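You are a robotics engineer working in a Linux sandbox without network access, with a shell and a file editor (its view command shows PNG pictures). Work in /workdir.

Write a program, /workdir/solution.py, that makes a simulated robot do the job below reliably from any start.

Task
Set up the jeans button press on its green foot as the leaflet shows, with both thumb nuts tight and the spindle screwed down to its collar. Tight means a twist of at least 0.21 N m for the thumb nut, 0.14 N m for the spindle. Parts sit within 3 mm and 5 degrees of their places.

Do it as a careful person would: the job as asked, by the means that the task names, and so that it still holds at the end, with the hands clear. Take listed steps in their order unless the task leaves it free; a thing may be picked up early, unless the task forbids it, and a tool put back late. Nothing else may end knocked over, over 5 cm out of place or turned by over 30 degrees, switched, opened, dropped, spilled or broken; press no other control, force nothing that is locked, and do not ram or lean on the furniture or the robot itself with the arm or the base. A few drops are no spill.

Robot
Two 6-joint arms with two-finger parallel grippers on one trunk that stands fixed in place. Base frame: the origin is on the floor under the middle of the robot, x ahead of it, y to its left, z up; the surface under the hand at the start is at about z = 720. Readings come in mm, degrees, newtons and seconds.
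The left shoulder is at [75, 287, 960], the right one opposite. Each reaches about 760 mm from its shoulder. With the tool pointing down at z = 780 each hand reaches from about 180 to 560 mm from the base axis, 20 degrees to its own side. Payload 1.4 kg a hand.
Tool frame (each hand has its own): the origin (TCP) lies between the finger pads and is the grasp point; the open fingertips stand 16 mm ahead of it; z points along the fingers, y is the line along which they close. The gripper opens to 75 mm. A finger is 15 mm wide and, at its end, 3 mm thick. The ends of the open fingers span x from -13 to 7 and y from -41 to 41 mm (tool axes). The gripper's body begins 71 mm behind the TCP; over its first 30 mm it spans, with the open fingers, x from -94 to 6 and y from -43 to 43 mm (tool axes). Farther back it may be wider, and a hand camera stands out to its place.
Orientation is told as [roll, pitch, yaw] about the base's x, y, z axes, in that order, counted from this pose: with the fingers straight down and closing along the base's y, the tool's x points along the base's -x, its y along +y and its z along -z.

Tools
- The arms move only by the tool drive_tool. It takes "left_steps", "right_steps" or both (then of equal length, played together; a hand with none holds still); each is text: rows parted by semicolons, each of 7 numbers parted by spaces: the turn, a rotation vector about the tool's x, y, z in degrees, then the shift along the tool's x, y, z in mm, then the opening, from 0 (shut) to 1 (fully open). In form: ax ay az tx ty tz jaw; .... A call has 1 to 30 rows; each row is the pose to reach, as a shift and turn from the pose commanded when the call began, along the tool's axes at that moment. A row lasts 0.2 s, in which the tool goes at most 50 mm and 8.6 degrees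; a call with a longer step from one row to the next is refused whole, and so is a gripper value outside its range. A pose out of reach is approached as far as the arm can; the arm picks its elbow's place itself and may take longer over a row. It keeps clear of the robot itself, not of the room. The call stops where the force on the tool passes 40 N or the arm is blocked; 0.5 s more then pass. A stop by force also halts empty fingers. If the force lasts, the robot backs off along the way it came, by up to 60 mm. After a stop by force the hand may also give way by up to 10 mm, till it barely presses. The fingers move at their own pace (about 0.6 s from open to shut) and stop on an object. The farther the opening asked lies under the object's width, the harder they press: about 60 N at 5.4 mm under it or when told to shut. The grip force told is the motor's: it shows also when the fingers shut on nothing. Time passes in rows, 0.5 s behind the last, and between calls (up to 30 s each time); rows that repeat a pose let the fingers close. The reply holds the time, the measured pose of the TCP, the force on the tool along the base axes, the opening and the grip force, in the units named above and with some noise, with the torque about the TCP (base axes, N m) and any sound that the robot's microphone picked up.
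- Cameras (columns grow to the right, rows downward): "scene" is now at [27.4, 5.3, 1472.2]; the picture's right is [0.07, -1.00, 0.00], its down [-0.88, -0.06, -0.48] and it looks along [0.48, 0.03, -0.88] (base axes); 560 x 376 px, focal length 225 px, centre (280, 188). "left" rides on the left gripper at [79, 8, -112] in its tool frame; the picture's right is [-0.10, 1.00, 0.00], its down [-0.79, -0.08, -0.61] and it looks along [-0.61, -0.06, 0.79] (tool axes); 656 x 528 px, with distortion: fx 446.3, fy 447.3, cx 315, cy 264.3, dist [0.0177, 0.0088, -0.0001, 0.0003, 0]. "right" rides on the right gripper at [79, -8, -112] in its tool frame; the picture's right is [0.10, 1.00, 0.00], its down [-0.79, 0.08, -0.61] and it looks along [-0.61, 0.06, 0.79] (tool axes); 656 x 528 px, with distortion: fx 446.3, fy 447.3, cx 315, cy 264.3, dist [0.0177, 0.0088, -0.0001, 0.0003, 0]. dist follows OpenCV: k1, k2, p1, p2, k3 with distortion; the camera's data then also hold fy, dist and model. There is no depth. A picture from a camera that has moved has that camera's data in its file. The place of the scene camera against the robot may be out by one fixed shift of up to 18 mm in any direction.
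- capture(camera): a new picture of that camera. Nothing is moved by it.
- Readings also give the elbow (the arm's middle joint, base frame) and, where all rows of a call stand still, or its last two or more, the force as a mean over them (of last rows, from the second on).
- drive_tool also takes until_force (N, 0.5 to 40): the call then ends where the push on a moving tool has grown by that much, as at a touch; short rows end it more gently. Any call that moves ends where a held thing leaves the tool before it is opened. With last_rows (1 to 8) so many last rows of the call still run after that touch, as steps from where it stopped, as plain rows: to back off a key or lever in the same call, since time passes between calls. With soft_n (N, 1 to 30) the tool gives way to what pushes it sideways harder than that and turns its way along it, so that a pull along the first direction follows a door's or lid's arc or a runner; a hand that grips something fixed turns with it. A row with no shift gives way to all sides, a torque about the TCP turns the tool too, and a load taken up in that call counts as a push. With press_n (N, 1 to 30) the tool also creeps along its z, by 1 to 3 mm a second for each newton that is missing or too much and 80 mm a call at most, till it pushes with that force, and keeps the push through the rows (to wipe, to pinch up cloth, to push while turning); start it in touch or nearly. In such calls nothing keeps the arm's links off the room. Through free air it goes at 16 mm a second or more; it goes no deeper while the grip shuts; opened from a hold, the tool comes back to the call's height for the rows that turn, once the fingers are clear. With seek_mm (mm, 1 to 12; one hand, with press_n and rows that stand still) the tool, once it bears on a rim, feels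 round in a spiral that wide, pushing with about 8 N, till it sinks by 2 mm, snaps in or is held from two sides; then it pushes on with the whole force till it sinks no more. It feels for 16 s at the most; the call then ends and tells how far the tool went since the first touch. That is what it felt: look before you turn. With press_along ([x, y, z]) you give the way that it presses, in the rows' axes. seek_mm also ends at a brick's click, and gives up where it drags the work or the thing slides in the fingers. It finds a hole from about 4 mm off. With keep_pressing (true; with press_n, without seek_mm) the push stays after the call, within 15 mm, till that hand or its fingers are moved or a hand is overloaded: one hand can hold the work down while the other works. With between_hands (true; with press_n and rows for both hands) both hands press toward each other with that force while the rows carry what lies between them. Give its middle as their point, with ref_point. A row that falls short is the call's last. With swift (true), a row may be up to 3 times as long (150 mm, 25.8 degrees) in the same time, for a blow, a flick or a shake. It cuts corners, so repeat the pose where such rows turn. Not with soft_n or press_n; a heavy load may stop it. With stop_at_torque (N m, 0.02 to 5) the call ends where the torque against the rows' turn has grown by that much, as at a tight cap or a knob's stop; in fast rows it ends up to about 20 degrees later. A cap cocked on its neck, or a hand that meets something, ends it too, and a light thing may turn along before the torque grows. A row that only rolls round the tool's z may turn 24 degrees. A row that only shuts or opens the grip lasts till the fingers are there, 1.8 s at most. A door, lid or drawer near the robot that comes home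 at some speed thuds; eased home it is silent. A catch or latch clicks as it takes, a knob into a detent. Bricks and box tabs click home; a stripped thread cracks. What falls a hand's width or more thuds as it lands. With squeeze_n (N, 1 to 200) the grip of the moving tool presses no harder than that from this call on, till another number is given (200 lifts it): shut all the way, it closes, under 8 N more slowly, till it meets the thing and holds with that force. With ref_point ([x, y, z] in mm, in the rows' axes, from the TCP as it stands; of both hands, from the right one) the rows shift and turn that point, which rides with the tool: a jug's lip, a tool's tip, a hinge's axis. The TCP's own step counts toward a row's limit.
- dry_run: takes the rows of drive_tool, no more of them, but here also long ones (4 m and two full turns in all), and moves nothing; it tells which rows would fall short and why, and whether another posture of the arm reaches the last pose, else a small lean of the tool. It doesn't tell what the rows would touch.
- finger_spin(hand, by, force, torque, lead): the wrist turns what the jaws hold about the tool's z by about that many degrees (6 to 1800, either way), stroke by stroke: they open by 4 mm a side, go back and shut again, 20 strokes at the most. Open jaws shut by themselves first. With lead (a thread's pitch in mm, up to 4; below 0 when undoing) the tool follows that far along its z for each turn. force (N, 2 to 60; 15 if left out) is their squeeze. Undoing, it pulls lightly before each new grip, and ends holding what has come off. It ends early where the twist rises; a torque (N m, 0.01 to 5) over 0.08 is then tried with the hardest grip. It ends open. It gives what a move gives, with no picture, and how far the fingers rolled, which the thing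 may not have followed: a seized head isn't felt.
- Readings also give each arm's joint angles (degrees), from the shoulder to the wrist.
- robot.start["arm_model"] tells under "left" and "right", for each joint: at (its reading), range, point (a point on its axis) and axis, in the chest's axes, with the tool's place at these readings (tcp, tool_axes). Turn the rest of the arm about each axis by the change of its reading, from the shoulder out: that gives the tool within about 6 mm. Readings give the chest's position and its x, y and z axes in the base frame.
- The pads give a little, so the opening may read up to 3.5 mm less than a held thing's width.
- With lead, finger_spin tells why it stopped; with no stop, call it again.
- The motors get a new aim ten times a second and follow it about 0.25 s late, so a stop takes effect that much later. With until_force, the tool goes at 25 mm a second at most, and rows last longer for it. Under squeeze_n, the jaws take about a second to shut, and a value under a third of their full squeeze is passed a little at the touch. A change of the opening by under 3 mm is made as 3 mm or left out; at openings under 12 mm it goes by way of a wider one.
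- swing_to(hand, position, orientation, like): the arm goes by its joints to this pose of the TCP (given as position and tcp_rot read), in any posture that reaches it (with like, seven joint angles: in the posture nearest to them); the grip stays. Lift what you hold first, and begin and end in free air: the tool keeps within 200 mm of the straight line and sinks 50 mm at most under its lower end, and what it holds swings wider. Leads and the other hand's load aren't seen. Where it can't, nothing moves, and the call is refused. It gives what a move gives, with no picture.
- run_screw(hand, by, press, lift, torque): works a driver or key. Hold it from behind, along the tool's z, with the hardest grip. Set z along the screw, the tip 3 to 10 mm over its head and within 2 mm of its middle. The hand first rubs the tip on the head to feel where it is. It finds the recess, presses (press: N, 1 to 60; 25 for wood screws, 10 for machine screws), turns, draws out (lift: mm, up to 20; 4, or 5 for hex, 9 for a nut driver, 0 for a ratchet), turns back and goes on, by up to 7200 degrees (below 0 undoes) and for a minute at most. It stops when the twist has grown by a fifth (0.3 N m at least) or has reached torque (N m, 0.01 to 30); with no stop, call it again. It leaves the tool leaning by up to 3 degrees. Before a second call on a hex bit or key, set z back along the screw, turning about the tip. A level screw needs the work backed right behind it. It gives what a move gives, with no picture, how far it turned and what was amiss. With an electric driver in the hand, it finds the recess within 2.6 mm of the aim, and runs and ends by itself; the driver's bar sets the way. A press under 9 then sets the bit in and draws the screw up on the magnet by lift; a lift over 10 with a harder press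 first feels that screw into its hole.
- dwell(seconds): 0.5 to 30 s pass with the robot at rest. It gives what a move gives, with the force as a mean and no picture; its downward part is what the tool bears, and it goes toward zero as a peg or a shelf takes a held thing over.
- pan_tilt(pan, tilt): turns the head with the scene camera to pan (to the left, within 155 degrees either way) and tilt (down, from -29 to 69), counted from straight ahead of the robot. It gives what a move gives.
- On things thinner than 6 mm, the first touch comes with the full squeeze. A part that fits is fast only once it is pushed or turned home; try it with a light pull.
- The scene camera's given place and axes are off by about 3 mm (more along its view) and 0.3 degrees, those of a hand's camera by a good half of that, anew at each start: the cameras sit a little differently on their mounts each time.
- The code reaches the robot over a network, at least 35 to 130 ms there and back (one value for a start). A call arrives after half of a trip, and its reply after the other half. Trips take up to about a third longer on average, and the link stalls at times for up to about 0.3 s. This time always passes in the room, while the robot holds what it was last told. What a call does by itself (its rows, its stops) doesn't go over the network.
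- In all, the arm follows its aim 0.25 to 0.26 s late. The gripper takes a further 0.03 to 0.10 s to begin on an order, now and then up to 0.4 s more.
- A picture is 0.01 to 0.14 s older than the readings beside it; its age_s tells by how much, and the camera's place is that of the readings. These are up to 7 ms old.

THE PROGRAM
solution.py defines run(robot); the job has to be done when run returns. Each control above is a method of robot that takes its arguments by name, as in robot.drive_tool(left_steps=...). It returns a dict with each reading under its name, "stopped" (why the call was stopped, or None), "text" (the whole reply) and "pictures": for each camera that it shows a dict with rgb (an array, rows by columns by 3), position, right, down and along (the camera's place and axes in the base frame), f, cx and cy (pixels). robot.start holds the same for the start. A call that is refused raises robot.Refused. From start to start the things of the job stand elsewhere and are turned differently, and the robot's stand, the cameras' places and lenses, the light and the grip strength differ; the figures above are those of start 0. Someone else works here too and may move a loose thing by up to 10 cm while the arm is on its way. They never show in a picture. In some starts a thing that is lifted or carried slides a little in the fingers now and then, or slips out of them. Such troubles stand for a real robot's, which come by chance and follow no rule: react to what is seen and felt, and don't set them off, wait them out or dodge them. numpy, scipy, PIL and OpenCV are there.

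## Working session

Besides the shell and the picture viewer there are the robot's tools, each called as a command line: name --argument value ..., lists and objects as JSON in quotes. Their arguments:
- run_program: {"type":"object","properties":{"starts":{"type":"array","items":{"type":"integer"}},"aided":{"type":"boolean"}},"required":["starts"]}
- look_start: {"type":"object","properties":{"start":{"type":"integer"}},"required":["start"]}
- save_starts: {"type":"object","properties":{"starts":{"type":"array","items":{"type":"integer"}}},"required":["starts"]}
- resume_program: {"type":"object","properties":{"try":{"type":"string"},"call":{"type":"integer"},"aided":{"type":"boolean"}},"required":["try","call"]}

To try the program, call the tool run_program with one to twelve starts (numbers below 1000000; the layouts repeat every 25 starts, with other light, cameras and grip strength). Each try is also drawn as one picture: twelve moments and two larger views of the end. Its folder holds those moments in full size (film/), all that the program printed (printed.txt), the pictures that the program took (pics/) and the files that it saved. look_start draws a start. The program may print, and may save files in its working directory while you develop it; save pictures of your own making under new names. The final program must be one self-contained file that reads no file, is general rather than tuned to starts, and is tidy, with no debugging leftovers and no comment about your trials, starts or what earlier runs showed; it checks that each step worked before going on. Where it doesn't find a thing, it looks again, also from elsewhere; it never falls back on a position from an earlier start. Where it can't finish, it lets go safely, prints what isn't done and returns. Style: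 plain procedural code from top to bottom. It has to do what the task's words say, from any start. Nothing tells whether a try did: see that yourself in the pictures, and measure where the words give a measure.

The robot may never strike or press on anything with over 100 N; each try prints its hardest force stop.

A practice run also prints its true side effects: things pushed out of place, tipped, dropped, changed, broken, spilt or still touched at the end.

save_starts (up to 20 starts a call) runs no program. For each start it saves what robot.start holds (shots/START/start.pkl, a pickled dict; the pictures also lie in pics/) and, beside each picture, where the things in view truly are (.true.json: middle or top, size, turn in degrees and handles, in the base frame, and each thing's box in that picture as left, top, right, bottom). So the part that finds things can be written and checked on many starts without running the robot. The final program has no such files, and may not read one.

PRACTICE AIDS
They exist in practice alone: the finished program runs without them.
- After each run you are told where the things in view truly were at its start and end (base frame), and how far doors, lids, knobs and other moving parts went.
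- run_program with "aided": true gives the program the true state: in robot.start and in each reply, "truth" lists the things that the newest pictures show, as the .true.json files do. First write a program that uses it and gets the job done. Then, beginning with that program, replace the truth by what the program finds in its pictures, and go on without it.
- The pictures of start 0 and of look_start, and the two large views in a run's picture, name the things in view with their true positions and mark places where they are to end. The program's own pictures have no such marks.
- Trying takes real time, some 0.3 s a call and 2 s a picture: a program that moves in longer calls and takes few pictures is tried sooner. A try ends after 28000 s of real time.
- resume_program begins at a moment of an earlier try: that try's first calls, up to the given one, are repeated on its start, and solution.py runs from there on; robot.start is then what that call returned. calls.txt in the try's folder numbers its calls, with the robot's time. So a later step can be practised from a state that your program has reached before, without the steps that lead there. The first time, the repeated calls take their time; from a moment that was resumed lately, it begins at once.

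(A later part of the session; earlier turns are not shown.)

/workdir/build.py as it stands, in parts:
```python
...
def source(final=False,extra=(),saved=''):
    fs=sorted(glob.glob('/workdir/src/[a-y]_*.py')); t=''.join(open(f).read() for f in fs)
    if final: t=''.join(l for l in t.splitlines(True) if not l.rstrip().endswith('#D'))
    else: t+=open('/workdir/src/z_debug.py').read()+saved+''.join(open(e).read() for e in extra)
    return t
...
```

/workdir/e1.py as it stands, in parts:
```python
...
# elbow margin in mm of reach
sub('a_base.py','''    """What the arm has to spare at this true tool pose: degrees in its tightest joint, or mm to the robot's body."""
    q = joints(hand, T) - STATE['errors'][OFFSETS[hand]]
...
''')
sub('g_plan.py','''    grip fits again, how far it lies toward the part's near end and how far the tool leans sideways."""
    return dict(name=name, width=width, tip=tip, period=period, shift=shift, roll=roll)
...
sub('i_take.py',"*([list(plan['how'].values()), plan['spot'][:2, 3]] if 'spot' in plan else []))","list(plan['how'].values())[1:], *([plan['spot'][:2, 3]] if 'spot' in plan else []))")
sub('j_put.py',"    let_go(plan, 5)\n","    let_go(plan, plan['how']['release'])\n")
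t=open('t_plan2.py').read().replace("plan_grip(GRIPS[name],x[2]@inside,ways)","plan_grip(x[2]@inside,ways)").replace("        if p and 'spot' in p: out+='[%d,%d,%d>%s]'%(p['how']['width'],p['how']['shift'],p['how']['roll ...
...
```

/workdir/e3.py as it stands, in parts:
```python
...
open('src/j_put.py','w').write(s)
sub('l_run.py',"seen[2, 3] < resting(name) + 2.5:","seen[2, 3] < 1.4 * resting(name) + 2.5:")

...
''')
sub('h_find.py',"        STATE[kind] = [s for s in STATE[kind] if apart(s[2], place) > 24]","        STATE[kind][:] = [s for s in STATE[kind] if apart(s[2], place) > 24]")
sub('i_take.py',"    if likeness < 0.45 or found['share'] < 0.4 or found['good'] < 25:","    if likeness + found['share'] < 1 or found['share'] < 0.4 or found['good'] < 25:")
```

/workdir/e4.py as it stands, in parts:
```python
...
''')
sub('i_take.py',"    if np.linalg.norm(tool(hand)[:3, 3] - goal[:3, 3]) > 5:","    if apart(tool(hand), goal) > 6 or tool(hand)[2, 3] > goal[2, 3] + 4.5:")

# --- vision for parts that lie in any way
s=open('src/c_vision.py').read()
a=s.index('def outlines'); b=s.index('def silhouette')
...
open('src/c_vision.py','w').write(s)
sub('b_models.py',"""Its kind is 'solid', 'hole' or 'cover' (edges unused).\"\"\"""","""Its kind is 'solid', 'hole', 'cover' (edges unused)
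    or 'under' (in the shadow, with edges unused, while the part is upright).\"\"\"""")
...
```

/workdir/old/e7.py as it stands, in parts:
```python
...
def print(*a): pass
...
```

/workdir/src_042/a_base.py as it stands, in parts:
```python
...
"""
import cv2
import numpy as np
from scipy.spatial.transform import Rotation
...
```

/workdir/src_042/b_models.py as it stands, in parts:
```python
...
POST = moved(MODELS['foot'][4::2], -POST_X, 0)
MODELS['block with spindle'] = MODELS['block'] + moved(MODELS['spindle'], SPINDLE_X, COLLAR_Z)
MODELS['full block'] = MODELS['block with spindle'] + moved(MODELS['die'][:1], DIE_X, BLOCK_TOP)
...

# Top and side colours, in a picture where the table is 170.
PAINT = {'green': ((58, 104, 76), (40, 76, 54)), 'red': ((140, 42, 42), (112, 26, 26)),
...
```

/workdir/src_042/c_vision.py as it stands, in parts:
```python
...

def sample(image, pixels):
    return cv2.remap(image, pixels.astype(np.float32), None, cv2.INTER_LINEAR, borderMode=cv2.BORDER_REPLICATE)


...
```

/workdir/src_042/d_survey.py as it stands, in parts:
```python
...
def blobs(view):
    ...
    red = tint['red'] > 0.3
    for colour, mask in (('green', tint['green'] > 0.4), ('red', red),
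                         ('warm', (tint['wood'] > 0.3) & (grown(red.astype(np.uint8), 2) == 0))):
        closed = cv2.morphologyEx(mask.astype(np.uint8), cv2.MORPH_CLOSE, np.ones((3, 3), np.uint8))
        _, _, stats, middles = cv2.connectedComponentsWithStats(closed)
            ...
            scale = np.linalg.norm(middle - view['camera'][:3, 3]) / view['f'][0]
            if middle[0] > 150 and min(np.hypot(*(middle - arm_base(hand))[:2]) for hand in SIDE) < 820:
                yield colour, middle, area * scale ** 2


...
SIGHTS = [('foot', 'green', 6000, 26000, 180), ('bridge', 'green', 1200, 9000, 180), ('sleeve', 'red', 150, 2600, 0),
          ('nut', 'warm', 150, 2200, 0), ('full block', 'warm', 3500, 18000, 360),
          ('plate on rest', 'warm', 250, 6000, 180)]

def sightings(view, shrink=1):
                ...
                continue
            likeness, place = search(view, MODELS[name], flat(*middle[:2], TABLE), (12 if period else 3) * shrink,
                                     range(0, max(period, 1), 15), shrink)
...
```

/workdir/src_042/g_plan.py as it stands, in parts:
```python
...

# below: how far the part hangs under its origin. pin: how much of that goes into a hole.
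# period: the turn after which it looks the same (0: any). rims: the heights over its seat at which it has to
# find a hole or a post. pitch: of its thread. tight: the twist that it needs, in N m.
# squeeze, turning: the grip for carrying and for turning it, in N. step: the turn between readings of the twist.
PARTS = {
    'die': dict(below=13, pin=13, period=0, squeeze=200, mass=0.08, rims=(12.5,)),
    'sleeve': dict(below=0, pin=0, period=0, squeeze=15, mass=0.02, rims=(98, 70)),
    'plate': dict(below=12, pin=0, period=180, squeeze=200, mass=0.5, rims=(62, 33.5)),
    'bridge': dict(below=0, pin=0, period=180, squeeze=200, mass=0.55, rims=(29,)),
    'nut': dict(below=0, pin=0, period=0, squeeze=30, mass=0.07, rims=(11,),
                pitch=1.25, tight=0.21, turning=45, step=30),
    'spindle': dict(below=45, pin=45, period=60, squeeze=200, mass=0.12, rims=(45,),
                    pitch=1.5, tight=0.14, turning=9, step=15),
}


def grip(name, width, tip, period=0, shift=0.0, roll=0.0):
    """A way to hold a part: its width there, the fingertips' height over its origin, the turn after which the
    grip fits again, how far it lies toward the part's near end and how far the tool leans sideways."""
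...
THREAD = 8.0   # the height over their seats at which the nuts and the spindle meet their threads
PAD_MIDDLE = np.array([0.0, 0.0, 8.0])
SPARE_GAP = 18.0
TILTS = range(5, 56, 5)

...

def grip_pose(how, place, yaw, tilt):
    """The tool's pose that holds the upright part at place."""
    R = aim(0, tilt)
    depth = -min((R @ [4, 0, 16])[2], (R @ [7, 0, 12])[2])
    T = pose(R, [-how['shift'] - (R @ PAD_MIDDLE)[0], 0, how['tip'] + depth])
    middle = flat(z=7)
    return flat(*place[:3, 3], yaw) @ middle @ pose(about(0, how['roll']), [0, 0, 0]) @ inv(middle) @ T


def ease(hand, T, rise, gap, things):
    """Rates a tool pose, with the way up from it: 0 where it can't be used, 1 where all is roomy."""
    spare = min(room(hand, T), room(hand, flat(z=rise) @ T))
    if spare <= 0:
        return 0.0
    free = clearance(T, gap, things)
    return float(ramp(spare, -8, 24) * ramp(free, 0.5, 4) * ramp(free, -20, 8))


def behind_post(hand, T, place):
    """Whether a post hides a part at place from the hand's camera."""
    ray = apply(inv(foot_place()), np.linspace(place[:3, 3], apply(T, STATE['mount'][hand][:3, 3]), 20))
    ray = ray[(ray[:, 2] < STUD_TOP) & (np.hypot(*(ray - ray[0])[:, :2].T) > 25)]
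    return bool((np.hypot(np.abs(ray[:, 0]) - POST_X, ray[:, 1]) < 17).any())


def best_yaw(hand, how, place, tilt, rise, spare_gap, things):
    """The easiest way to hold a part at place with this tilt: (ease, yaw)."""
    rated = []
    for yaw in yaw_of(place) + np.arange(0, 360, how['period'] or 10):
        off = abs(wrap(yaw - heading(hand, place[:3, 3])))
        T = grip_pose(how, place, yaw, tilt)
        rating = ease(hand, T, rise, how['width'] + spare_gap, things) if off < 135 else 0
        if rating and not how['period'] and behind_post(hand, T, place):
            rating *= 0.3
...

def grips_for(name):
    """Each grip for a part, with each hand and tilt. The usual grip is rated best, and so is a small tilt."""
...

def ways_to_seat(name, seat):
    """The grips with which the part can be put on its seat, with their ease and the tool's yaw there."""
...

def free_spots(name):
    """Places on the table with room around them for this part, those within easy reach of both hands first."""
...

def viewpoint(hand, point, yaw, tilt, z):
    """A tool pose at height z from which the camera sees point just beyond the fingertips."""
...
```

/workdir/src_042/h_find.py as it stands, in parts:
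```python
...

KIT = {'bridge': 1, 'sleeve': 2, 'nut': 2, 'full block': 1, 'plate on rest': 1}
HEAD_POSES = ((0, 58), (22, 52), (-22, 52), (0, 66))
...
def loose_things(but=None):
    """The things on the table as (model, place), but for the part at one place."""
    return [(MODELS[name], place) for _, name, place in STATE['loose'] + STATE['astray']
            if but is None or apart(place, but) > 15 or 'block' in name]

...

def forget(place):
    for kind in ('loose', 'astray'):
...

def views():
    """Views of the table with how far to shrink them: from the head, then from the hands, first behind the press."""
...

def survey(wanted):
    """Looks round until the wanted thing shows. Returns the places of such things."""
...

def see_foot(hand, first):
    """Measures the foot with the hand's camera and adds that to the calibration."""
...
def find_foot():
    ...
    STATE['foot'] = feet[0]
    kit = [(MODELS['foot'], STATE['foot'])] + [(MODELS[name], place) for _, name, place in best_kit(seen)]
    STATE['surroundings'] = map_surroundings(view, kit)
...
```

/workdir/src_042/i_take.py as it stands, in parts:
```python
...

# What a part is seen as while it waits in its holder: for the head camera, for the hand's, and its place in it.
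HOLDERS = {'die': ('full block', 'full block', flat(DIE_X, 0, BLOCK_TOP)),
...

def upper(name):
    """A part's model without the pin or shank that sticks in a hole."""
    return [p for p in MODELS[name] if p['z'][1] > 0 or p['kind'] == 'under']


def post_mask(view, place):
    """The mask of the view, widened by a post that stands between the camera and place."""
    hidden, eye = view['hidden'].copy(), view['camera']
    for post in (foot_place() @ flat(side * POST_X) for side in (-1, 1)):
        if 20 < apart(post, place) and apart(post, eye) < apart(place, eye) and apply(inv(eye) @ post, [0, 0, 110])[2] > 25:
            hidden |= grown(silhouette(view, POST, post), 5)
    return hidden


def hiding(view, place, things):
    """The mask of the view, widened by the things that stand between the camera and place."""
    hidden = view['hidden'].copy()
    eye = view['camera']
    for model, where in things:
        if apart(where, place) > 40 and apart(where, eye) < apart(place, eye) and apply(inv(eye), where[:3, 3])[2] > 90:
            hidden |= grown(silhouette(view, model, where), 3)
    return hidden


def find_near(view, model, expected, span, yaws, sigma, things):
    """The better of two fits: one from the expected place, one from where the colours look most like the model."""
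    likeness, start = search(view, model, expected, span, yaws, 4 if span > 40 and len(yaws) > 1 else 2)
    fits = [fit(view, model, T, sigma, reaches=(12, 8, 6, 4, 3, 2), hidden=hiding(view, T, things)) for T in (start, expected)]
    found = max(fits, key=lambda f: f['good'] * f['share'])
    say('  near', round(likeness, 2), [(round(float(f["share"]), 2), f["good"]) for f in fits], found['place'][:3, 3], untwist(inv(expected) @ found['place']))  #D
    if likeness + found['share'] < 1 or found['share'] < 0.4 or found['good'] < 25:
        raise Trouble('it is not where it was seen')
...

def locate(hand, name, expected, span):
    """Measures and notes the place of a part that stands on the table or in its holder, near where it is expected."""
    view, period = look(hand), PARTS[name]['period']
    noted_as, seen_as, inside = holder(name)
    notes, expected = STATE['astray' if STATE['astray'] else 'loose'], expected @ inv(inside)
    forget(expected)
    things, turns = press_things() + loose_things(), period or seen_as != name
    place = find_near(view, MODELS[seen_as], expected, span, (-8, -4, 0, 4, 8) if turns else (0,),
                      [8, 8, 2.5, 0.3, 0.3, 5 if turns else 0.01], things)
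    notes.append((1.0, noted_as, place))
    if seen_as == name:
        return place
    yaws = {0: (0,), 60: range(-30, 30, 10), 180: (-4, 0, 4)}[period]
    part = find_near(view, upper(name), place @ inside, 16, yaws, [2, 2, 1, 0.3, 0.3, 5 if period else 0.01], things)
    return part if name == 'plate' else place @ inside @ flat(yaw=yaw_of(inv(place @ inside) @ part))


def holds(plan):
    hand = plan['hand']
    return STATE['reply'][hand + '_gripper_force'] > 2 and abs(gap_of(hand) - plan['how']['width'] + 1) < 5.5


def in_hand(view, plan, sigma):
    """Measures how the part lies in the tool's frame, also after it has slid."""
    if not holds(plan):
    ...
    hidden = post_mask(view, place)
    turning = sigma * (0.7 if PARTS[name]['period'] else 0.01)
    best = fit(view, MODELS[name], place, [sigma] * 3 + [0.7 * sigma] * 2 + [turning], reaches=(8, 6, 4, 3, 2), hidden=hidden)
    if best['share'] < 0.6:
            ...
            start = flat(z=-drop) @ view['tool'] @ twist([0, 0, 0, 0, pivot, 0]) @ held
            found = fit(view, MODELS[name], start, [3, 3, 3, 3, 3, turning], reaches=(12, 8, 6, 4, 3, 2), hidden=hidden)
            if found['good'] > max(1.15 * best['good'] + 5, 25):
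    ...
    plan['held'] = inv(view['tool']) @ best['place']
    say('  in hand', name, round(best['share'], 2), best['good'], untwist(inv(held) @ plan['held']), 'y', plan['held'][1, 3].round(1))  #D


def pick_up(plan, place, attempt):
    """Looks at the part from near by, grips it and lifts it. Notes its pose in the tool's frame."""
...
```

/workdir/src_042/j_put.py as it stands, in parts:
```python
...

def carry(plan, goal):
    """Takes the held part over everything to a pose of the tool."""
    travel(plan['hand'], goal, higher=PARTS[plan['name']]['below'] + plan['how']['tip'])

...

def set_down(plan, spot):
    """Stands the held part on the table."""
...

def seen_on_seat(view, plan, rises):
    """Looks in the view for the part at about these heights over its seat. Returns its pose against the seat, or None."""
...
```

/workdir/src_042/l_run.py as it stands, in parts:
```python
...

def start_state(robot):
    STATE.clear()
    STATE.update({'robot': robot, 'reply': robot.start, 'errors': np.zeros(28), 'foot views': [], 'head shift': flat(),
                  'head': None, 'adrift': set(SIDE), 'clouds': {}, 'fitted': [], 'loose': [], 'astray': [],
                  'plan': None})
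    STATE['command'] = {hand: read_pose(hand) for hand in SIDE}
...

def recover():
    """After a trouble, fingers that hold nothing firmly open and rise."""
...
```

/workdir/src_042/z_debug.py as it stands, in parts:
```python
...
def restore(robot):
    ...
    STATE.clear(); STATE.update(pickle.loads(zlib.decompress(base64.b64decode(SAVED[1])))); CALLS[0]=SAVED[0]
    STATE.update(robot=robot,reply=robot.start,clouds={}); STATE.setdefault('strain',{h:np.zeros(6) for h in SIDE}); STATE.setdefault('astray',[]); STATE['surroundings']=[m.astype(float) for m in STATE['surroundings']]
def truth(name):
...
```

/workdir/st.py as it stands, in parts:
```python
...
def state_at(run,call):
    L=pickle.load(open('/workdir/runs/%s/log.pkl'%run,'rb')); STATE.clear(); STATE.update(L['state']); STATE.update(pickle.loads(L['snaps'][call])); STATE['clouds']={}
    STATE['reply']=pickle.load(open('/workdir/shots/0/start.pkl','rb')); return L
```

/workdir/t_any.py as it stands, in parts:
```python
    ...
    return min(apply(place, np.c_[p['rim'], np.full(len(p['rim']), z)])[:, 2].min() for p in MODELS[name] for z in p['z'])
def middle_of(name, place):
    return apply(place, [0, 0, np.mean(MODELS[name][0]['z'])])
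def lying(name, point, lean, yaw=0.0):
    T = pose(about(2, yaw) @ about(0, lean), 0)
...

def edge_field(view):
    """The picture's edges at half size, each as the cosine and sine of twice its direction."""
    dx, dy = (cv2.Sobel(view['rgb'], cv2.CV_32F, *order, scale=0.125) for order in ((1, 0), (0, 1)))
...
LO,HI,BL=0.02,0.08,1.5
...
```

```bash
cd /workdir; cat > e5.py <<'E'
from sub import sub
def between(f,a,b,new):
    f='/workdir/src/'+f; s=open(f).read(); i=s.index(a); j=s.index(b,i) if b else len(s); open(f,'w').write(s[:i]+new+s[j:])

# ---- models
between('b_models.py',"MODELS['block with spindle']","# Top and side",'''# The parts that wait in a holder, and their places in it.
HOLDERS = {'die': ('block', flat(DIE_X, 0, BLOCK_TOP)), 'spindle': ('block', flat(SPINDLE_X, 0, COLLAR_Z)),
           'plate': ('rest', flat(z=REST_TOP))}

''')
open('src/b_models.py','a').write('''

def upper(name):
    """A part's model without the pin or shank that sticks in a hole."""
    return [p for p in MODELS[name] if p['z'][1] > 0 or p['kind'] == 'under']


def holder(name):
    """What a part is looked for as, and its place in that."""
    return HOLDERS[name] if name in HOLDERS and name not in STATE['taken'] else (name, flat())


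def model_of(name):
    """A thing's model, with the parts that it still holds."""
    held = [(part, holder(part)[1]) for part in HOLDERS if part != name and holder(part)[0] == name]
    return MODELS[name] + [p for part, inside in held for p in moved(upper(part), inside[0, 3], inside[2, 3])]


def lowest(name, place):
    return min(apply(place, np.c_[p['rim'], np.full(len(p['rim']), z)])[:, 2].min() for p in MODELS[name] for z in p['z'])


def middle_of(name, place):
    return apply(place, [0, 0, np.mean(MODELS[name][-1]['z'])])


def resting_on(name, R, point):
    """The pose of a part with these axes that rests on the point's level, with its middle over the point."""
    T = pose(R, 0)
    return flat(*(point - middle_of(name, T))[:2], point[2] - lowest(name, T)) @ T
''')
sub('b_models.py',"""def middle_of(name, place):
    return apply(place, [0, 0, np.mean(MODELS[name][-1]['z'])])""","""def middle_of(name, place):
    widest = max(MODELS[name], key=lambda p: p['radius'] + p['core'][0])
    return apply(place, [0, 0, np.mean(widest['z'])])""")

# ---- vision
sub('c_vision.py',"def sample(image, pixels):",'''def edge_field(view):
    """The picture's edges at half size, each as the cosine and sine of twice its direction."""
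    dx, dy = (cv2.Sobel(view['rgb'], cv2.CV_32F, *order, scale=0.125) for order in ((1, 0), (0, 1)))
    energy = (dx * dx + dy * dy).sum(2) + 1e-3
    strength = ramp(np.sqrt(energy) / (view['rgb'].mean(2) + 30), 0.02, 0.08) * (view['hidden'] == 0) / energy
    field = np.dstack([(dy * dy - dx * dx).sum(2), -2 * (dx * dy).sum(2)]) * strength[..., None]
    return cv2.GaussianBlur(field.astype(np.float32), (0, 0), 1.5)[::2, ::2]


def search_edges(view, field, model, place, span):
    """Slides the model's edges over the picture's. Returns the best likeness and that place."""
    T = inv(view['camera']) @ place
    points, tangents = edges(model, inv(T)[:3, 3], lean_of(place) < 45)[:2]
    pixels = project(view, apply(T, points))
    angles = 2 * np.arctan2(*(project(view, apply(T, points + tangents)) - pixels).T[::-1])
    spots = np.round(np.clip(pixels, -200, 900) / 2).astype(int)
    low, size, steps = spots.min(0), np.ptp(spots, axis=0) + 1, span // 2
    wanted = np.zeros((*size[::-1], 2), np.float32)
    np.add.at(wanted, tuple((spots - low).T[::-1]), np.c_[np.cos(angles), np.sin(angles)])
    patch = cv2.warpAffine(field, np.float32([[1, 0, steps - low[0]], [0, 1, steps - low[1]]]), tuple(size + 2 * steps))
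    _, likeness, _, shift = cv2.minMaxLoc(cv2.matchTemplate(patch, wanted, cv2.TM_CCORR))
    middle = apply(place, points.mean(0))
    pixel = project(view, apply(inv(view['camera']), [middle]))[0] + 2 * (np.array(shift) - steps)
    return likeness / len(points), flat(*(onto_level(view, pixel, middle[2]) - middle)) @ place


def sample(image, pixels):''')

# ---- survey
sub('d_survey.py',"""('red', red),
""","""('red', red), ('black', tint['black'] > 0.3),
""")
sub('d_survey.py',"""            if middle[0] > 150 and min(np.hypot(*(middle - arm_base(hand))[:2]) for hand in SIDE) < 820:
""","""            reach = min(np.hypot(*(middle - arm_base(hand))[:2]) for hand in SIDE)
            if middle[0] > 150 and abs(middle[1]) < 560 and reach < 820 and STATE['surroundings'][1][tuple(cells(middle))] > 0:
""")
sub('d_survey.py',"""('full block', 'warm', 3500, 18000, 360),
          ('plate on rest', 'warm', 250, 6000, 180)]""","""('block', 'warm', 3500, 18000, 360), ('rest', 'warm', 250, 9000, 180)]""")
sub('d_survey.py',"search(view, MODELS[name],","search(view, model_of(name),",0)

# ---- planning
between('g_plan.py',"# below: how far","def grip(name",'''# below: how far the part hangs under its origin. pin: how much of that goes into a hole.
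# period: the turn after which it looks the same (0: any). rims: the heights over its seat at which it has to
# find a hole or a post. leans: those at which it may come to rest after a fall. pitch: of its thread.
# tight: the twist that it needs, in N m. squeeze, turning: the grip for carrying and for turning it, in N.
# step: the turn between readings of the twist.
PARTS = {
    'die': dict(below=13, pin=13, period=0, squeeze=200, mass=0.08, rims=(12.5,), colour='black', leans=(0, 90, 30, 65, 180)),
    'sleeve': dict(below=0, pin=0, period=0, squeeze=15, mass=0.02, rims=(98, 70), colour='red', leans=(0, 90)),
    'plate': dict(below=12, pin=0, period=180, squeeze=200, mass=0.5, rims=(62, 33.5), colour='steel', leans=(0, 90, 180)),
    'bridge': dict(below=0, pin=0, period=180, squeeze=200, mass=0.55, rims=(29,), colour='green', leans=(0, 90, 180)),
    'nut': dict(below=0, pin=0, period=0, squeeze=30, mass=0.07, rims=(11,), colour='brass', leans=(0, 90, 60, 180),
                pitch=1.25, tight=0.21, turning=45, step=30),
    'spindle': dict(below=45, pin=45, period=60, squeeze=200, mass=0.12, rims=(45,), colour='black', leans=(0, 77, 107, 180),
                    pitch=1.5, tight=0.14, turning=9, step=15),
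}


''')
sub('g_plan.py',"PAD_MIDDLE = np.array([0.0, 0.0, 8.0])\n","PAD_MIDDLE = np.array([0.0, 0.0, 8.0])\nPAD_OVER_TIP = 8.6\n")
between('g_plan.py',"def grip_pose(","def behind_post",'''def grip_pose(how, place, yaw, tilt):
    """The tool's pose that holds the part at place. The tilt counts from the part's axis."""
    R = aim(0, tilt)
    T = pose(R, [-how['shift'], 0, how['tip'] + PAD_OVER_TIP] - R @ PAD_MIDDLE)
    across = about(2, yaw)[:, 1] @ place[:3, :3]
    frame = place @ flat(z=7, yaw=np.degrees(np.arctan2(-across[0], across[1])))
    T = frame @ pose(about(0, how['roll']), 0) @ flat(z=-7) @ T
    if lean_of(place) > 20:
        T[2, 3] += max(0, lowest(how['name'], place) + 2 + PAD_OVER_TIP - apply(T, PAD_MIDDLE)[2])
    return T


def grip_yaws(how, place):
    """The tool's yaws at which the grip fits the part. A round part that lies is held across its axis."""
    if 20 < lean_of(place) < 160 and PARTS[how['name']]['period'] != 180:
        return np.degrees(np.arctan2(place[1, 2], place[0, 2])) + np.array([0, 180])
    return yaw_of(place) + np.arange(0, 360, how['period'] or 10)


def points_down(T):
    return T[2, 2] < -0.5 and abs(T[2, 1]) < 0.6


def ease(hand, T, rise, gap, things):
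    """Rates a tool pose, with the way up from it: 0 where it can't be used, 1 where all is roomy."""
    spare = min(room(hand, T), room(hand, flat(z=rise) @ T)) if points_down(T) else 0
    if spare <= 0:
        return 0.0
    free = clearance(T, gap, things)
    return float(ramp(spare, -8, 24) * ramp(free, 0.5, 4) * ramp(free, -20, 8))


''')
sub('g_plan.py',"for yaw in yaw_of(place) + np.arange(0, 360, how['period'] or 10):\n        off","for yaw in grip_yaws(how, place):\n        off")
between('g_plan.py',"def grips_for(","def ways_to_seat",'''def grips_for(name, tilts=TILTS, usual=15):
    """Each grip for a part, with each hand and tilt. Rated best are the usual grip and tilt, and what has not failed."""
    ways = []
    for how, hand, tilt in product([GRIPS[name]] + FAR_GRIPS, SIDE, tilts):
        if how['name'] == name:
            failures = sum(hand == plan['hand'] and abs(tilt - plan['tilt']) < 10 for plan in STATE['tried'])
            rating = (1 if how is GRIPS[name] else 0.35) * (1 - abs(abs(tilt) - usual) / 120) * 0.7 ** failures
            ways.append(dict(name=name, how=how, hand=hand, tilt=tilt, ease=rating))
    return ways


''')
between('g_plan.py',"def free_spots(","def viewpoint(",'''def free_spots(name, hand):
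    """Points on the table with room around them for this part, those within easy reach of both hands first."""
    need = 105 if PARTS[name]['period'] else 65
    spots = np.array([(x, y, TABLE) for x in range(290, 560, 30) for y in range(-420, 421, 30)], float)
    spare = np.minimum(STATE['surroundings'][0][tuple(cells(spots).T)], distance_to(spots, press_things() + loose_things()))
    cost = np.hypot(spots[:, 0] - 360, spots[:, 1] / 2) + 6 * np.maximum(need - spare, 0)
    usable = (spare > need - 30) & (np.hypot(*(spots - arm_base(hand))[:, :2].T) < 520)
    return [spots[i] for i in np.argsort(cost) if usable[i]][:24:3]


def plan_down(plan, T, lean, onward):
    """For a part that the tool holds at T: a pose of the tool that puts it on the table at about this lean,
    where one of the onward ways (if any are given) can take it. None if there is none."""
    name, hand, held = plan['name'], plan['hand'], plan['held']
    things, across = press_things() + loose_things(but=T @ held), about(2, yaw_of(T))[:, 1]
    tipped = [pose(turn(angle * across), 0) @ T for angle in sorted(range(-100, 101, 5), key=abs)]
    tipped = sorted((U for U in tipped if abs(lean_of(U @ held) - lean) < 12), key=lambda U: abs(lean_of(U @ held) - lean) // 2)
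    for U in filter(points_down, tipped):
        for spot, swing in product(free_spots(name, hand), (0, -30, 30, -60, 60, -90, 90, -120, 120)):
            R = about(2, heading(hand, spot) + swing - yaw_of(U))
            down = resting_on(name, R @ (U @ held)[:3, :3], spot) @ inv(held)
            if ease(hand, down, 40, plan['how']['width'] + SPARE_GAP, things) > 0.45:
                then = plan_grip(resting_on(name, R @ (tipped[0] @ held)[:3, :3], spot), onward)
                if not onward or (then and then['ease'] > 0.1):
                    return down
    return None


def plan_relay(name, place, ways):
    """A way to put a part down again so that it lies better: upright where one of these ways can take it, else on its
    side and ready to be raised. None if there is none."""
    lean, stands = lean_of(place), name != 'spindle'
    tilts = TILTS if lean < 20 else range(-175, 181, 5)
    plans = filter(None, (plan_grip(place, [way]) for way in grips_for(name, tilts, lean)))
    plans = sorted(plans, key=lambda plan: -plan['ease'])
    goals = [(0, ways)] * stands
    if lean > 20 and PARTS[name]['period'] != 180:
        goals.append((PARTS[name]['leans'][1], ways + grips_for(name, range(-45, 56, 5)) * stands))
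    for (lean, onward), plan in product(goals, plans):
        T = grip_pose(plan['how'], place, plan['yaw'], plan['tilt'])
        down = plan_down(dict(plan, held=inv(T) @ place), T, lean, onward)
        if down is not None:
            return dict(plan, down=down)
    return None


''')
sub('a_base.py',"import cv2\n","from itertools import product\n\nimport cv2\n")

# ---- finding
sub('h_find.py',"'full block': 1, 'plate on rest': 1","'block': 1, 'rest': 1")
sub('h_find.py',"""    return [(MODELS[name], place) for _, name, place in STATE['loose'] + STATE['astray']
            if but is None or apart(place, but) > 15 or 'block' in name]""","""    return [(model_of(name), place) for _, name, place in STATE['loose']
            if but is None or apart(place, but) > 15 or name == 'block' or model_of(name) == MODELS['rest']]""".replace("model_of(name) == MODELS['rest']","(name == 'rest' and 'plate' in STATE['taken'])"))
between('h_find.py',"def forget(","def views(",'''def forget(name, place):
    STATE['loose'] = [s for s in STATE['loose'] if s[1] != name or apart(s[2], place) > 24]


def look_at(point, z, swing=0):
    """A view of a point from the hand that is nearer to it, or None."""
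    for hand in sorted(SIDE, key=lambda hand: np.linalg.norm(point - arm_base(hand))):
        T = best_viewpoint(hand, point, heading(hand, point) + swing * SIDE[hand], 10, z)
        if T is not None:
            park(other(hand))
            travel(hand, T, FULL_GAP)
            return look(hand)
    return None


''')
between('h_find.py',"def survey(","def see_foot",'''def hide_lookalikes(view, name):
    """Masks what has the part's colour on other things."""
    for model, place in press_things() + [(model_of(n), place) for _, n, place in STATE['loose'] if n != name]:
        same = [p for p in model if p['colour'] == PARTS[name]['colour'] and p['kind'] == 'solid']
        if same and (inv(view['camera']) @ place)[2, 3] > 60 and not (name in HOLDERS and holder(name)[0] != name):
            view['hidden'] = view['hidden'] | grown(silhouette(view, same, place), 8)


def agreement(view, name, place):
    """How well the part's colours and edges at about this place agree with a view: 2 is perfect."""
    found = fit(view, MODELS[name], place, [1.5] * 3 + [2] * 3, reaches=(6, 4, 3, 2))
    return search(view, MODELS[name], found['place'], 2)[0] + found['share'] * found['good'] / (found['good'] + 10)


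def poses_near(view, name, point, levels, span):
    """The likeliest poses of the part near a point, at rest on one of the levels: (agreement, pose), the best first."""
    field, period, found = edge_field(view), PARTS[name]['period'], []
    for lean, level in product(PARTS[name]['leans'], levels):
        yaws = range(0, 360 if lean % 180 else max(period, 1), 6 if period == 180 else 12)
        starts = [resting_on(name, about(2, yaw) @ about(0, lean), np.r_[point[:2], level]) for yaw in yaws]
        seen = sorted((search_edges(view, field, MODELS[name], start, span) for start in starts), key=lambda s: -s[0])
        for _, start in seen[:3 if period else 6]:
            place = fit(view, MODELS[name], start, [8, 8, 3, 6, 6, 8], reaches=(10, 8, 6, 4, 3, 2))['place']
            found.append((agreement(view, name, place), place))
    return sorted(found, key=lambda f: -f[0])[:12]


def any_pose(name, seat, point):
    """Looks from two sides for the part near a point, however it lies. Returns its pose, or None."""
    levels = TABLE + np.array([0, 12, 24] + [seat[2, 3]] * bool(apart(flat(*point), foot_place()) < 110 and seat[2, 3] > 30))
    seen, places = [], []
    for swing, span in ((0, 90), (-70, 40)):
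        view = look_at(np.r_[point[:2], max(point[2], TABLE + 10)], max(clear_height(), point[2] + 110), swing)
        if view is None:
            return None
        hide_lookalikes(view, name)
        found = poses_near(view, name, point, levels, span)
        say('  any', name, point, [(round(a, 2), round(lean_of(T)), round(lowest(name, T) - TABLE)) for a, T in found[:4]])  #D
        if not seen and found[0][0] < 1.1:
            return None
        seen, places, point = seen + [view], places + [place for _, place in found], middle_of(name, found[0][1])
    rating, place = max(((sum(agreement(view, name, T) for view in seen), T) for T in places), key=lambda f: f[0])
    say('  best', round(rating, 2), middle_of(name, place), 'lean', lean_of(place), 'low', lowest(name, place), 'TRUE', truth(name))  #D
    if lean_of(place) < 7:
        place = resting_on(name, about(2, yaw_of(place)), np.r_[middle_of(name, place)[:2], lowest(name, place)])
    if lowest(name, place) < TABLE + 3:
        place[2, 3] += TABLE - lowest(name, place)
    return place if rating > 2.2 else None


def clues(view, name):
    """Points at which a lost part may be: where it was last, at patches of its colour, and round about the last place."""
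    last, colour = STATE['lost'], PARTS[name]['colour'].replace('brass', 'warm')
    patches = [middle for seen, middle, area in blobs(view) if seen == colour and 100 < area < (9000 if PARTS[name]['period'] else 2600)]
    patches.sort(key=lambda point: sum(np.linalg.norm(point - near) for near in last))
    return last + patches[:5] + [near + apply(flat(yaw=yaw), [75, 0, 0]) for near in last for yaw in range(0, 360, 60)]


def whereabouts(name, seat):
    """Looks round until the part shows. Returns the places of such parts."""
    looked = []
    for view, shrink in views():
        note(view, shrink)
        if STATE['lost'] is None:
            wanted, inside = holder(name)
            places = [place @ inside for _, noted, place in STATE['loose'] if noted == wanted]
            if places:
                return places
            continue
        for point in clues(view, name):
            if all(np.hypot(*(point - old)[:2]) > 30 for old in looked):
                looked.append(point)
                STATE['astray'] = any_pose(name, seat, point)
                if STATE['astray'] is not None:
                    STATE['taken'].add(name)
                    forget(name, flat(*middle_of(name, STATE['astray'])))
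                    return [STATE['astray']]
    STATE['lost'] = []
    raise Trouble('it is nowhere to be seen')


''')
sub('h_find.py',"[(MODELS[name], place) for _, name, place in best_kit(seen)]","[(model_of(name), place) for _, name, place in best_kit(seen)]")

# ---- taking
between('i_take.py',"# What a part is seen as","def post_mask","")
between('i_take.py',"def locate(","def holds(",'''def locate(hand, name, expected, span):
    """Measures and notes a part, or the holder that it is in, near the expected place. Returns the places of both."""
    view, period, noted = look(hand), PARTS[name]['period'], STATE['astray'] is None
    seen_as, inside = holder(name)
    forget(seen_as, expected)
    STATE['astray'], STATE['last'] = None, middle_of(name, expected @ inside)
    things, tipping = press_things() + loose_things(), 6 if lean_of(expected) > 3 else 0.3
    yaws = (-8, -4, 0, 4, 8) if period or seen_as != name else (0,)
    place = find_near(view, model_of(seen_as), expected, span, yaws, [8, 8, 2.5, tipping, tipping, 5], things)
    if noted:
        STATE['loose'].append((1.0, seen_as, place))
    else:
        STATE['astray'] = place
    if seen_as == name:
        return place, place
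    yaws = {0: (0,), 60: range(-30, 30, 10), 180: (-4, 0, 4)}[period]
    part = find_near(view, upper(name), place @ inside, 16, yaws, [2, 2, 1, 0.3, 0.3, 5], things)
    return place, part if name == 'plate' else place @ inside @ flat(yaw=yaw_of(inv(place @ inside) @ part))


''')
sub('i_take.py',"""    turning = sigma * (0.7 if PARTS[name]['period'] else 0.01)
    best = fit(view, MODELS[name], place, [sigma] * 3 + [0.7 * sigma] * 2 + [turning],""","""    best = fit(view, MODELS[name], place, [sigma] * 3 + [0.7 * sigma] * 3,""")
sub('i_take.py',"[3, 3, 3, 3, 3, turning]","[3] * 5 + [0.7 * sigma]")
between('i_take.py',"def pick_up(",None,'''def pick_up(plan, place):
    """Looks at the part from near by, grips it and lifts it. Notes its pose in the tool's frame."""
    name, hand, how = plan['name'], plan['hand'], plan['how']
    stand = place @ inv(holder(name)[1])
    swing = (0, 25, -25)[len(STATE['tried']) % 3]
    T = best_viewpoint(hand, stand[:3, 3] + [0, 0, 15], plan['yaw'] + swing, 5, max(clear_height(), stand[2, 3] + 100))
    if T is None:
        raise Trouble('no hand can look at it')
    park(other(hand))
    travel(hand, T, FULL_GAP)
    stand, place = locate(hand, name, stand, 60)
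    things = press_things() + loose_things(but=place)
    rating, yaw = best_yaw(hand, how, place, plan['tilt'], PARTS[name]['below'] + 25, SPARE_GAP, things)
    plan['yaw'] = yaw if rating else plan['yaw']
    goal = grip_pose(how, place, plan['yaw'], plan['tilt'])
    if room(hand, goal) < -6:
        raise Trouble('it is out of reach')
    travel(hand, raised(hand, goal, goal[2, 3] + 42), higher=-25)
    stand, place = locate(hand, name, stand, 24)
    plan['yaw'] = min(grip_yaws(how, place), key=lambda yaw: abs(wrap(yaw - plan['yaw'])))
    goal = grip_pose(how, place, plan['yaw'], plan['tilt'])
    move(hand, flat(z=22) @ goal, how['width'] + SPARE_GAP)
    come_down(hand, goal, PAD_MIDDLE, 1.2)
    if apart(tool(hand), goal) > 6 or tool(hand)[2, 3] > goal[2, 3] + 4.5:
        raise Trouble('the fingers did not get round it')
    plan['held'], STATE['plan'], STATE['astray'] = inv(tool(hand)) @ place, plan, None
    set_fingers(hand, 0, PARTS[name]['squeeze'])
    plan['held'] = inv(tool(hand)) @ place
    say('  gripped', gap_of(hand), STATE['reply'][hand + '_gripper_force'], untwist(inv(goal) @ tool(hand)))  #D
    if not holds(plan):
        raise Trouble('the fingers shut beside it')
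    STATE['load'][hand] = PARTS[name]['mass']
    STATE['taken'].add(name)
    forget(name, place)
    move(hand, flat(z=PARTS[name]['below'] + 22) @ tool(hand), step=8)
    if in_hand(look(hand), plan, 2) < 0.35:
        raise Trouble('it sits askew in the fingers')


def take(name, seat):
    """Picks the part up so that it can go on its seat. One that lies badly is first set down elsewhere."""
    for _ in range(5):
        places = whereabouts(name, seat) if STATE['astray'] is None else [STATE['astray']]
        ways = ways_to_seat(name, seat)
        plans = [(plan_grip(place, ways), place) for place in places]
        if not any(plan for plan, _ in plans):
            plans = [(plan_relay(name, place, ways), place) for place in places]
        if not any(plan for plan, _ in plans):
            break
        plan, place = max((pair for pair in plans if pair[0]), key=lambda pair: pair[0]['ease'])
        say('plan', {k: v for k, v in plan.items() if k not in ('how', 'down')}, list(plan['how'].values())[1:], *([plan['down'][:3, 3], plan['down'][:3, 2] * 10] if 'down' in plan else []))  #D
        try:
            pick_up(plan, place)
        finally:
            STATE['tried'].append(plan)
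        if 'down' not in plan:
            plan['seat'] = seat
            return plan
        set_down(plan)
    STATE['astray'] = None
    raise Trouble('no hand can take it to its place')
''')
sub('i_take.py',"""    say('  in hand', name, round(best['share'], 2), best['good'], untwist(inv(held) @ plan['held']), 'y', plan['held'][1, 3].round(1))  #D
""","""    say('  in hand', name, round(best['share'], 2), best['good'], untwist(inv(held) @ plan['held']), 'y', plan['held'][1, 3].round(1))  #D
    return best['share']
""")
sub('i_take.py','"""Measures how the part lies in the tool\'s frame, also after it has slid."""','"""Measures how the part lies in the tool\'s frame, also after it has slid. Returns the share of its edges that fit."""')

# ---- putting
between('j_put.py',"def set_down(","def seen_on_seat",'''def set_down(plan):
    """Puts the held part on the table. It will be looked for there."""
    name, hand, down = plan['name'], plan['hand'], plan['down']
    carry(plan, flat(z=30) @ down)
    in_hand(look(hand), plan, 2)
    down = flat(z=TABLE - lowest(name, down @ plan['held'])) @ down
    come_down(hand, flat(z=7) @ down, tolerance=3, tries=2)
    follow(hand, line(tool(hand), flat(z=-3) @ down, 2), force=[0, 0, -2])
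    STATE['lost'] = [middle_of(name, tool(hand) @ plan['held'])]
    say('  set down, lowest', lowest(name, tool(hand) @ plan['held']), 'lean', lean_of(tool(hand) @ plan['held']))  #D
    let_go(plan, SPARE_GAP)


''')
sub('j_put.py',"""def carry(plan, goal):
    \"\"\"Takes the held part over everything to a pose of the tool.\"\"\"
    travel(plan['hand'], goal, higher=PARTS[plan['name']]['below'] + plan['how']['tip'])""","""def carry(plan, goal):
    \"\"\"Takes the held part over everything to a pose of the tool.\"\"\"
    travel(plan['hand'], goal, higher=PARTS[plan['name']]['below'] + plan['how']['tip'])""")

# ---- the job
sub('l_run.py',"""'fitted': [], 'loose': [], 'astray': [],
                  'plan': None})""","""'fitted': [], 'loose': [], 'taken': set(),
                  'surroundings': [np.full(MAP_SIZE, 500.0)] * 2, 'plan': None})""")
between('l_run.py',"def recover(",None,'''def carrying():
    plan = STATE['plan']
    return bool(plan and holds(plan) and STATE['load'][plan['hand']])


def free_hand():
    """Puts what the hand carries on the table. Fingers that carry nothing open and rise."""
    plan = STATE['plan']
    if carrying():
        T = tool(plan['hand'])
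        upright = lean_of(T @ plan['held']) < 45 and plan['name'] != 'spindle'
        for lean in [0] * upright + [PARTS[plan['name']]['leans'][1], lean_of(T @ plan['held'])]:
            plan['down'] = plan_down(plan, T, lean, [])
            if plan['down'] is not None:
                return set_down(plan)
        raise Trouble('there is no room to put it down')
    if plan:
        STATE['lost'] = [np.r_[tool(plan['hand'])[:2, 3], TABLE]]
        let_go(plan, 8)


def rise_on_press(name, seat):
    """How high the part stands over its seat, or None if it isn't there. One that sits badly is noted as astray."""
    plan = dict(name=name, seat=seat, foot=foot_place())
    view = look_at(apply(foot_place() @ seat, [0, 0, 15]), max(clear_height(), TABLE + seat[2, 3] + 100))
    rises = np.r_[np.arange(0, PARTS[name]['rims'][-1] - 4, 8), PARTS[name]['rims']]
    seen = seen_on_seat(view, plan, rises) if view else None
    if seen is None:
        return None
    if apart(seen, flat()) < 3 and lean_of(seen) < 5 and seen[2, 3] < 1.4 * resting(name) + 2.5:
        return seen[2, 3]
    STATE['astray'] = foot_place() @ seat @ seen
    return None


def fit_part(name, seat):
    """Tries until the part is on its seat. After a trouble it looks anew where the part is."""
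    STATE.update(astray=None, lost=None, last=None, tried=[])
    near_press, failures = False, 0
    for attempt in range(12):
        try:
            if STATE['plan'] and not (carrying() and 'seat' in STATE['plan'] and failures % 2):
                near_press |= apart(tool(STATE['plan']['hand']), foot_place() @ seat) < 70
                free_hand()
            if attempt > 1 and STATE['lost'] is None:
                STATE['lost'] = [] if STATE['last'] is None else [STATE['last']]
            rise = rise_on_press(name, seat) if near_press and not STATE['plan'] else None
            if rise is None:
                plan = STATE['plan'] or take(name, seat)
                near_press, failures = True, failures + 1
                (start_nut if name == 'nut' else put_on)(plan)
            if 'pitch' in PARTS[name]:
                screw_down(name, seat, THREAD - 1 if rise is None else rise)
            say('FITTED', name, attempt)  #D
            return
        except (Trouble, STATE['robot'].Refused) as trouble:
            print('The %s: %s.' % (name, str(trouble).split(' (the readings')[0].split(';')[0]))
            say('TROUBLE', name, trouble, truth(name))  #D
    raise Trouble('the %s does not get to its place' % name)


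def withdraw():
    """Frees the hands and takes them away from the work."""
    for step in [free_hand] * 2 + [partial(park, hand) for hand in SIDE] * 2:
        try:
            step()
        except (Trouble, STATE['robot'].Refused) as trouble:
            print('While withdrawing: %s.' % trouble)


def run(robot):
    start_state(robot)
    try:
        find_foot()
        for name, seat in STEPS:
            fit_part(name, seat)
            STATE['fitted'].append((name, seat))
        print('The press is set up.')
    except (Trouble, robot.Refused) as trouble:
        print('Stopped, as %s. Not done: %s.' % (trouble, ', '.join(name for name, _ in STEPS[len(STATE['fitted']):])))
    withdraw()
    head_view(0, 58)  #D
''')
sub('l_run.py',"""                near_press |= apart(tool(STATE['plan']['hand']), foot_place() @ seat) < 70
""","")
sub('a_base.py',"from itertools import product\n","from functools import partial\nfrom itertools import product\n")
sub('z_debug.py',"STATE.setdefault('astray',[]); ","")
E
python3 e5.py && python3 build.py && grep -n "MODELS\[" src/[d-l]*.py | cut -c1-150 | head -30; cat t_plan.py | head -20
```

```text
2026 lines
src/h_find.py:16:    return [(MODELS['foot'], foot)] + [(MODELS[name], foot @ seat) for name, seat in STATE['fitted']]
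src/h_find.py:94:    found = fit(view, MODELS[name], place, [1.5] * 3 + [2] * 3, reaches=(6, 4, 3, 2))
src/h_find.py:95:    return search(view, MODELS[name], found['place'], 2)[0] + found['share'] * found['good'] / (found['good'] + 10)
src/h_find.py:104:        seen = sorted((search_edges(view, field, MODELS[name], start, span) for start in starts), key=lambda s: -s[0])
src/h_find.py:106:            place = fit(view, MODELS[name], start, [8, 8, 3, 6, 6, 8], reaches=(10, 8, 6, 4, 3, 2))['place']
src/h_find.py:168:    _, place = search(view, MODELS['foot'], foot_place(), 120 if first else 40, (-6, 0, 6) if first else (0,), 4)
src/h_find.py:169:    found = fit(view, MODELS['foot'], place, [30, 30, 30, 8, 8, 8], reaches=(20, 14, 10, 6, 4, 3, 2))
src/h_find.py:207:    kit = [(MODELS['foot'], STATE['foot'])] + [(model_of(name), place) for _, name, place in best_kit(seen)]
src/i_take.py:67:    best = fit(view, MODELS[name], place, [sigma] * 3 + [0.7 * sigma] * 3, reaches=(8, 6, 4, 3, 2), hidden=hidden)
src/i_take.py:71:            found = fit(view, MODELS[name], start, [3] * 5 + [0.7 * sigma], reaches=(12, 8, 6, 4, 3, 2), hidden=hidden)
src/j_put.py:13:    model = moved(MODELS[name], seat[0, 3], seat[2, 3])
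src/j_put.py:22:    model = MODELS['foot'] + [p for fitted, seat in STATE['fitted'] for p in on_press(fitted, seat)]
src/j_put.py:23:    shadow = grown(silhouette(view, MODELS[name], place), 4)
src/j_put.py:24:    top = (inv(foot) @ place)[2, 3] + MODELS[name][0]['z'][1]
from dev import *
import sys,glob,json
def layout(s):
    th=[t for f in glob.glob(f'shots/{s}/pics/*.true.json') for t in json.load(open(f))['things']]
    if s<12: th+=pickle.load(open(f'runs/006_start{s}/log.pkl','rb'))[1][2]['truth']
    th=list({(t['name'],tuple(np.round(np.array(t['centre'])/8))):t for t in th}.values())
    g=lambda n:[flat(*t['centre'][:2],TABLE,t['yaw']) for t in th if t['name']==n]
    return th,g
FEET={}
def foot_of(s):
    if s in (5,23): return flat(474,-55,TABLE,45)
    if s in (14,24): return flat(474,-126,TABLE,45)
    r=pickle.load(open(f'shots/{s}/start.pkl','rb')); V=prepare(r['pictures']['scene'])
    c=[(search(V,MODELS['foot'],flat(x,y,TABLE,90),6,(0,),1)[0],x,y) for x in (417,466,515) for y in (50,100,150)]
    _,x,y=max(c); return flat(x,y,TABLE,90)
STEPS=[('die',flat(z=FOOT_TOP),18),('sleeve',flat(-POST_X,0,FOOT_TOP),103),('sleeve',flat(POST_X,0,FOOT_TOP),103),('plate',flat(z=58),67),('bridge',flat(z=92),33),('nut',flat(-POST_X,0,110),15),('nut',flat(POST_X,0,110),15),('spindle',flat(z=118),50)]
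def setup(s):
    STATE.update(errors=np.zeros(28),clouds={},fitted=[],foot=foot_of(s),surroundings=[np.full(MAP_SIZE,500.)]*2)
    th,g=layout(s)
    B=(g('die block')+[flat(-900,0,0)])[0]; sp=g('spindle')
```

```bash
cd /workdir; cat > e6.py <<'E'
from sub import sub
sub('b_models.py','''def model_of(name):
    """A thing's model, with the parts that it still holds."""
    held = [(part, holder(part)[1]) for part in HOLDERS if part != name and holder(part)[0] == name]''','''def model_of(name, but=None):
    """A thing's model, with the parts that it still holds."""
    held = [(part, holder(part)[1]) for part in HOLDERS if part not in (name, but) and holder(part)[0] == name]''')
sub('h_find.py',"[(model_of(n), place) for _, n, place in STATE['loose'] if n != name]","[(model_of(thing, name), place) for _, thing, place in STATE['loose'] if thing != name]")
sub('h_find.py'," and not (name in HOLDERS and holder(name)[0] != name):",":")
sub('h_find.py','''    """Points at which a lost part may be: where it was last, at patches of its colour, and round about the last place."""
    last, colour = STATE['lost'], PARTS[name]['colour'].replace('brass', 'warm')
''','''    """Points at which a lost part may be: where it was last, in its holder, at patches of its colour, and round about."""
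    last, colour = STATE['last'], PARTS[name]['colour'].replace('brass', 'warm')
    home, inside = HOLDERS.get(name, (None, None))
    homes = [(place @ inside)[:3, 3] for _, thing, place in STATE['loose'] if thing == home]
''')
sub('h_find.py',"return last + patches[:5]","return last + homes + patches[:5]")
sub('h_find.py',"if STATE['lost'] is None:","if not STATE['lost']:")
sub('h_find.py',"    STATE['lost'] = []\n","    STATE['lost'] = True\n")
sub('d_survey.py',"cv2.morphologyEx(mask.astype(np.uint8), cv2.MORPH_CLOSE","cv2.morphologyEx(np.uint8(mask & (view['hidden'] == 0)), cv2.MORPH_CLOSE")
sub('i_take.py',"None, middle_of(name, expected @ inside)","None, [middle_of(name, expected @ inside)]")
sub('j_put.py',"    STATE['lost'] = [middle_of(name, tool(hand) @ plan['held'])]","    STATE['lost'], STATE['last'] = True, [middle_of(name, tool(hand) @ plan['held'])]")
sub('l_run.py',"        STATE['lost'] = [np.r_[tool(plan['hand'])[:2, 3], TABLE]]","        STATE['lost'], STATE['last'] = True, [np.r_[tool(plan['hand'])[:2, 3], TABLE]]")
sub('l_run.py',"lost=None, last=None, tried=[])\n    near_press, failures = False, 0\n    for attempt in range(12):\n","lost=False, last=[], tried=[])\n    near_press, failures, began = False, 0, STATE['reply']['time_s']\n    for attempt in range(12):\n        if STATE['reply']['time_s'] > began + PATIENCE:\n            break\n")
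sub('l_run.py',"""            if attempt > 1 and STATE['lost'] is None:
                STATE['lost'] = [] if STATE['last'] is None else [STATE['last']]
""","""            STATE['lost'] |= attempt > 1
""")
sub('l_run.py',"\n\n\ndef start_state","\nPATIENCE = 1200.0   # seconds for one part\n\n\ndef start_state")
sub('g_plan.py',"if ease(hand, down, 40,","if ease(hand, flat(z=-4) @ down, 40,")
E
python3 e6.py; python3 build.py; cat > t_any2.py <<'E'
from t_drop import *
import time
from t_any import any_pose as old_any
_r=pickle.load(open('shots/0/start.pkl','rb'))
seats=dict(STEPS[::-1])
for d,L,name,call,t,v in drops():
    if t['tilt']<3 : continue
    STATE.clear(); STATE.update(L['state']); STATE.update(pickle.loads(L['snaps'][call-1])); V=get(d,v)
    STATE.update(clouds={},reply=_r,taken={name},tried=[]); STATE['loose']=[(l,{'full block':'block','plate on rest':'rest'}.get(n,n),P) for l,n,P in STATE['loose']]
    hide_lookalikes(V,name)
    t0=time.time(); a,P=poses_near(V,name,np.array(t['centre']),TABLE+np.array([0,12,24]),90)[0]; forget(name,flat(*middle_of(name,P)))
    STATE['fitted']=STEPS[:[n for n,_ in STEPS].index(name)]
    out='%s %s %d: %.2f lean %.0f %.1fs'%(d[-2:],name,t['tilt'],a,lean_of(P),time.time()-t0)
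    ways=ways_to_seat(name,seats[name])
    for k in range(4):
        t0=time.time(); p=plan_grip(P,ways) or plan_relay(name,P,ways)
        if not p: out+=' NONE %.0fs'%(time.time()-t0); break
        T=grip_pose(p['how'],P,p['yaw'],p['tilt']); wt=lambda T:np.degrees(np.arctan2(-T[2,0],-T[2,2]))
        out+=' | %s t%d w%.0f e%.2f'%(p['hand'][0],p['tilt'],wt(T),p['ease'])
        if 'down' not in p: break
        P=p['down']@inv(T)@P; out+=' > w%.0f lean %.0f %s %.0fs'%(wt(p['down']),lean_of(P),P[:2,3].round(),time.time()-t0)
        l=min(PARTS[name]['leans'],key=lambda l:abs(l-lean_of(P))); ax=np.cross([0,0,1],P[:3,2]); ax/=np.linalg.norm(ax)
        P=resting_on(name,turn(ax*(l-lean_of(P)))@P[:3,:3],np.r_[middle_of(name,P)[:2],TABLE])
    print(out,flush=True)
E
python3 t_any2.py
```

```text
2030 lines
11 sleeve 90: 1.66 lean 89 1.2s | l t-90 w-1 e0.95 > w-1 lean 89 [363.  18.] 0s | r t55 w-35 e0.48
11 plate 10: 1.50 lean 10 3.6s | l t15 w4 e0.27
11 die 90: 1.28 lean 90 3.5s | l t-80 w10 e0.91 > w10 lean 90 [355.  25.] 1s | r t55 w-35 e0.44
11 spindle 107: 1.59 lean 108 3.3s | r t115 w7 e0.78 > w37 lean 78 [332.  66.] 0s | l t40 w-37 e0.66
15 plate 90: 1.61 lean 89 3.9s NONE 1s
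16 sleeve 90: 1.70 lean 86 1.2s | l t55 w-31 e0.39
t2 die 90: 1.64 lean 91 3.6s | r t105 w14 e0.46 > w14 lean 91 [289.  -7.] 0s | l t-50 w40 e0.62 > w-40 lean 10 [319. -31.] 1s | l t20 w20 e0.74
21 sleeve 90: 1.64 lean 88 1.3s NONE 0s
21 plate 180: 1.57 lean 179 3.3s NONE 1s
21 spindle 107: 1.27 lean 77 3.3s | r t-75 w2 e0.98 > w2 lean 77 [ 311. -261.] 0s | r t55 w-22 e0.20
22 sleeve 90: 1.66 lean 90 1.2s | l t-105 w-15 e0.67 > w-15 lean 90 [335. -80.] 1s | l t55 w-35 e0.32
22 plate 176: 1.51 lean 3 3.8s | l t15 w17 e0.84
22 die 60: 1.28 lean 64 3.4s NONE 0s
t7 die 27: 1.38 lean 83 3.4s NONE 0s
```

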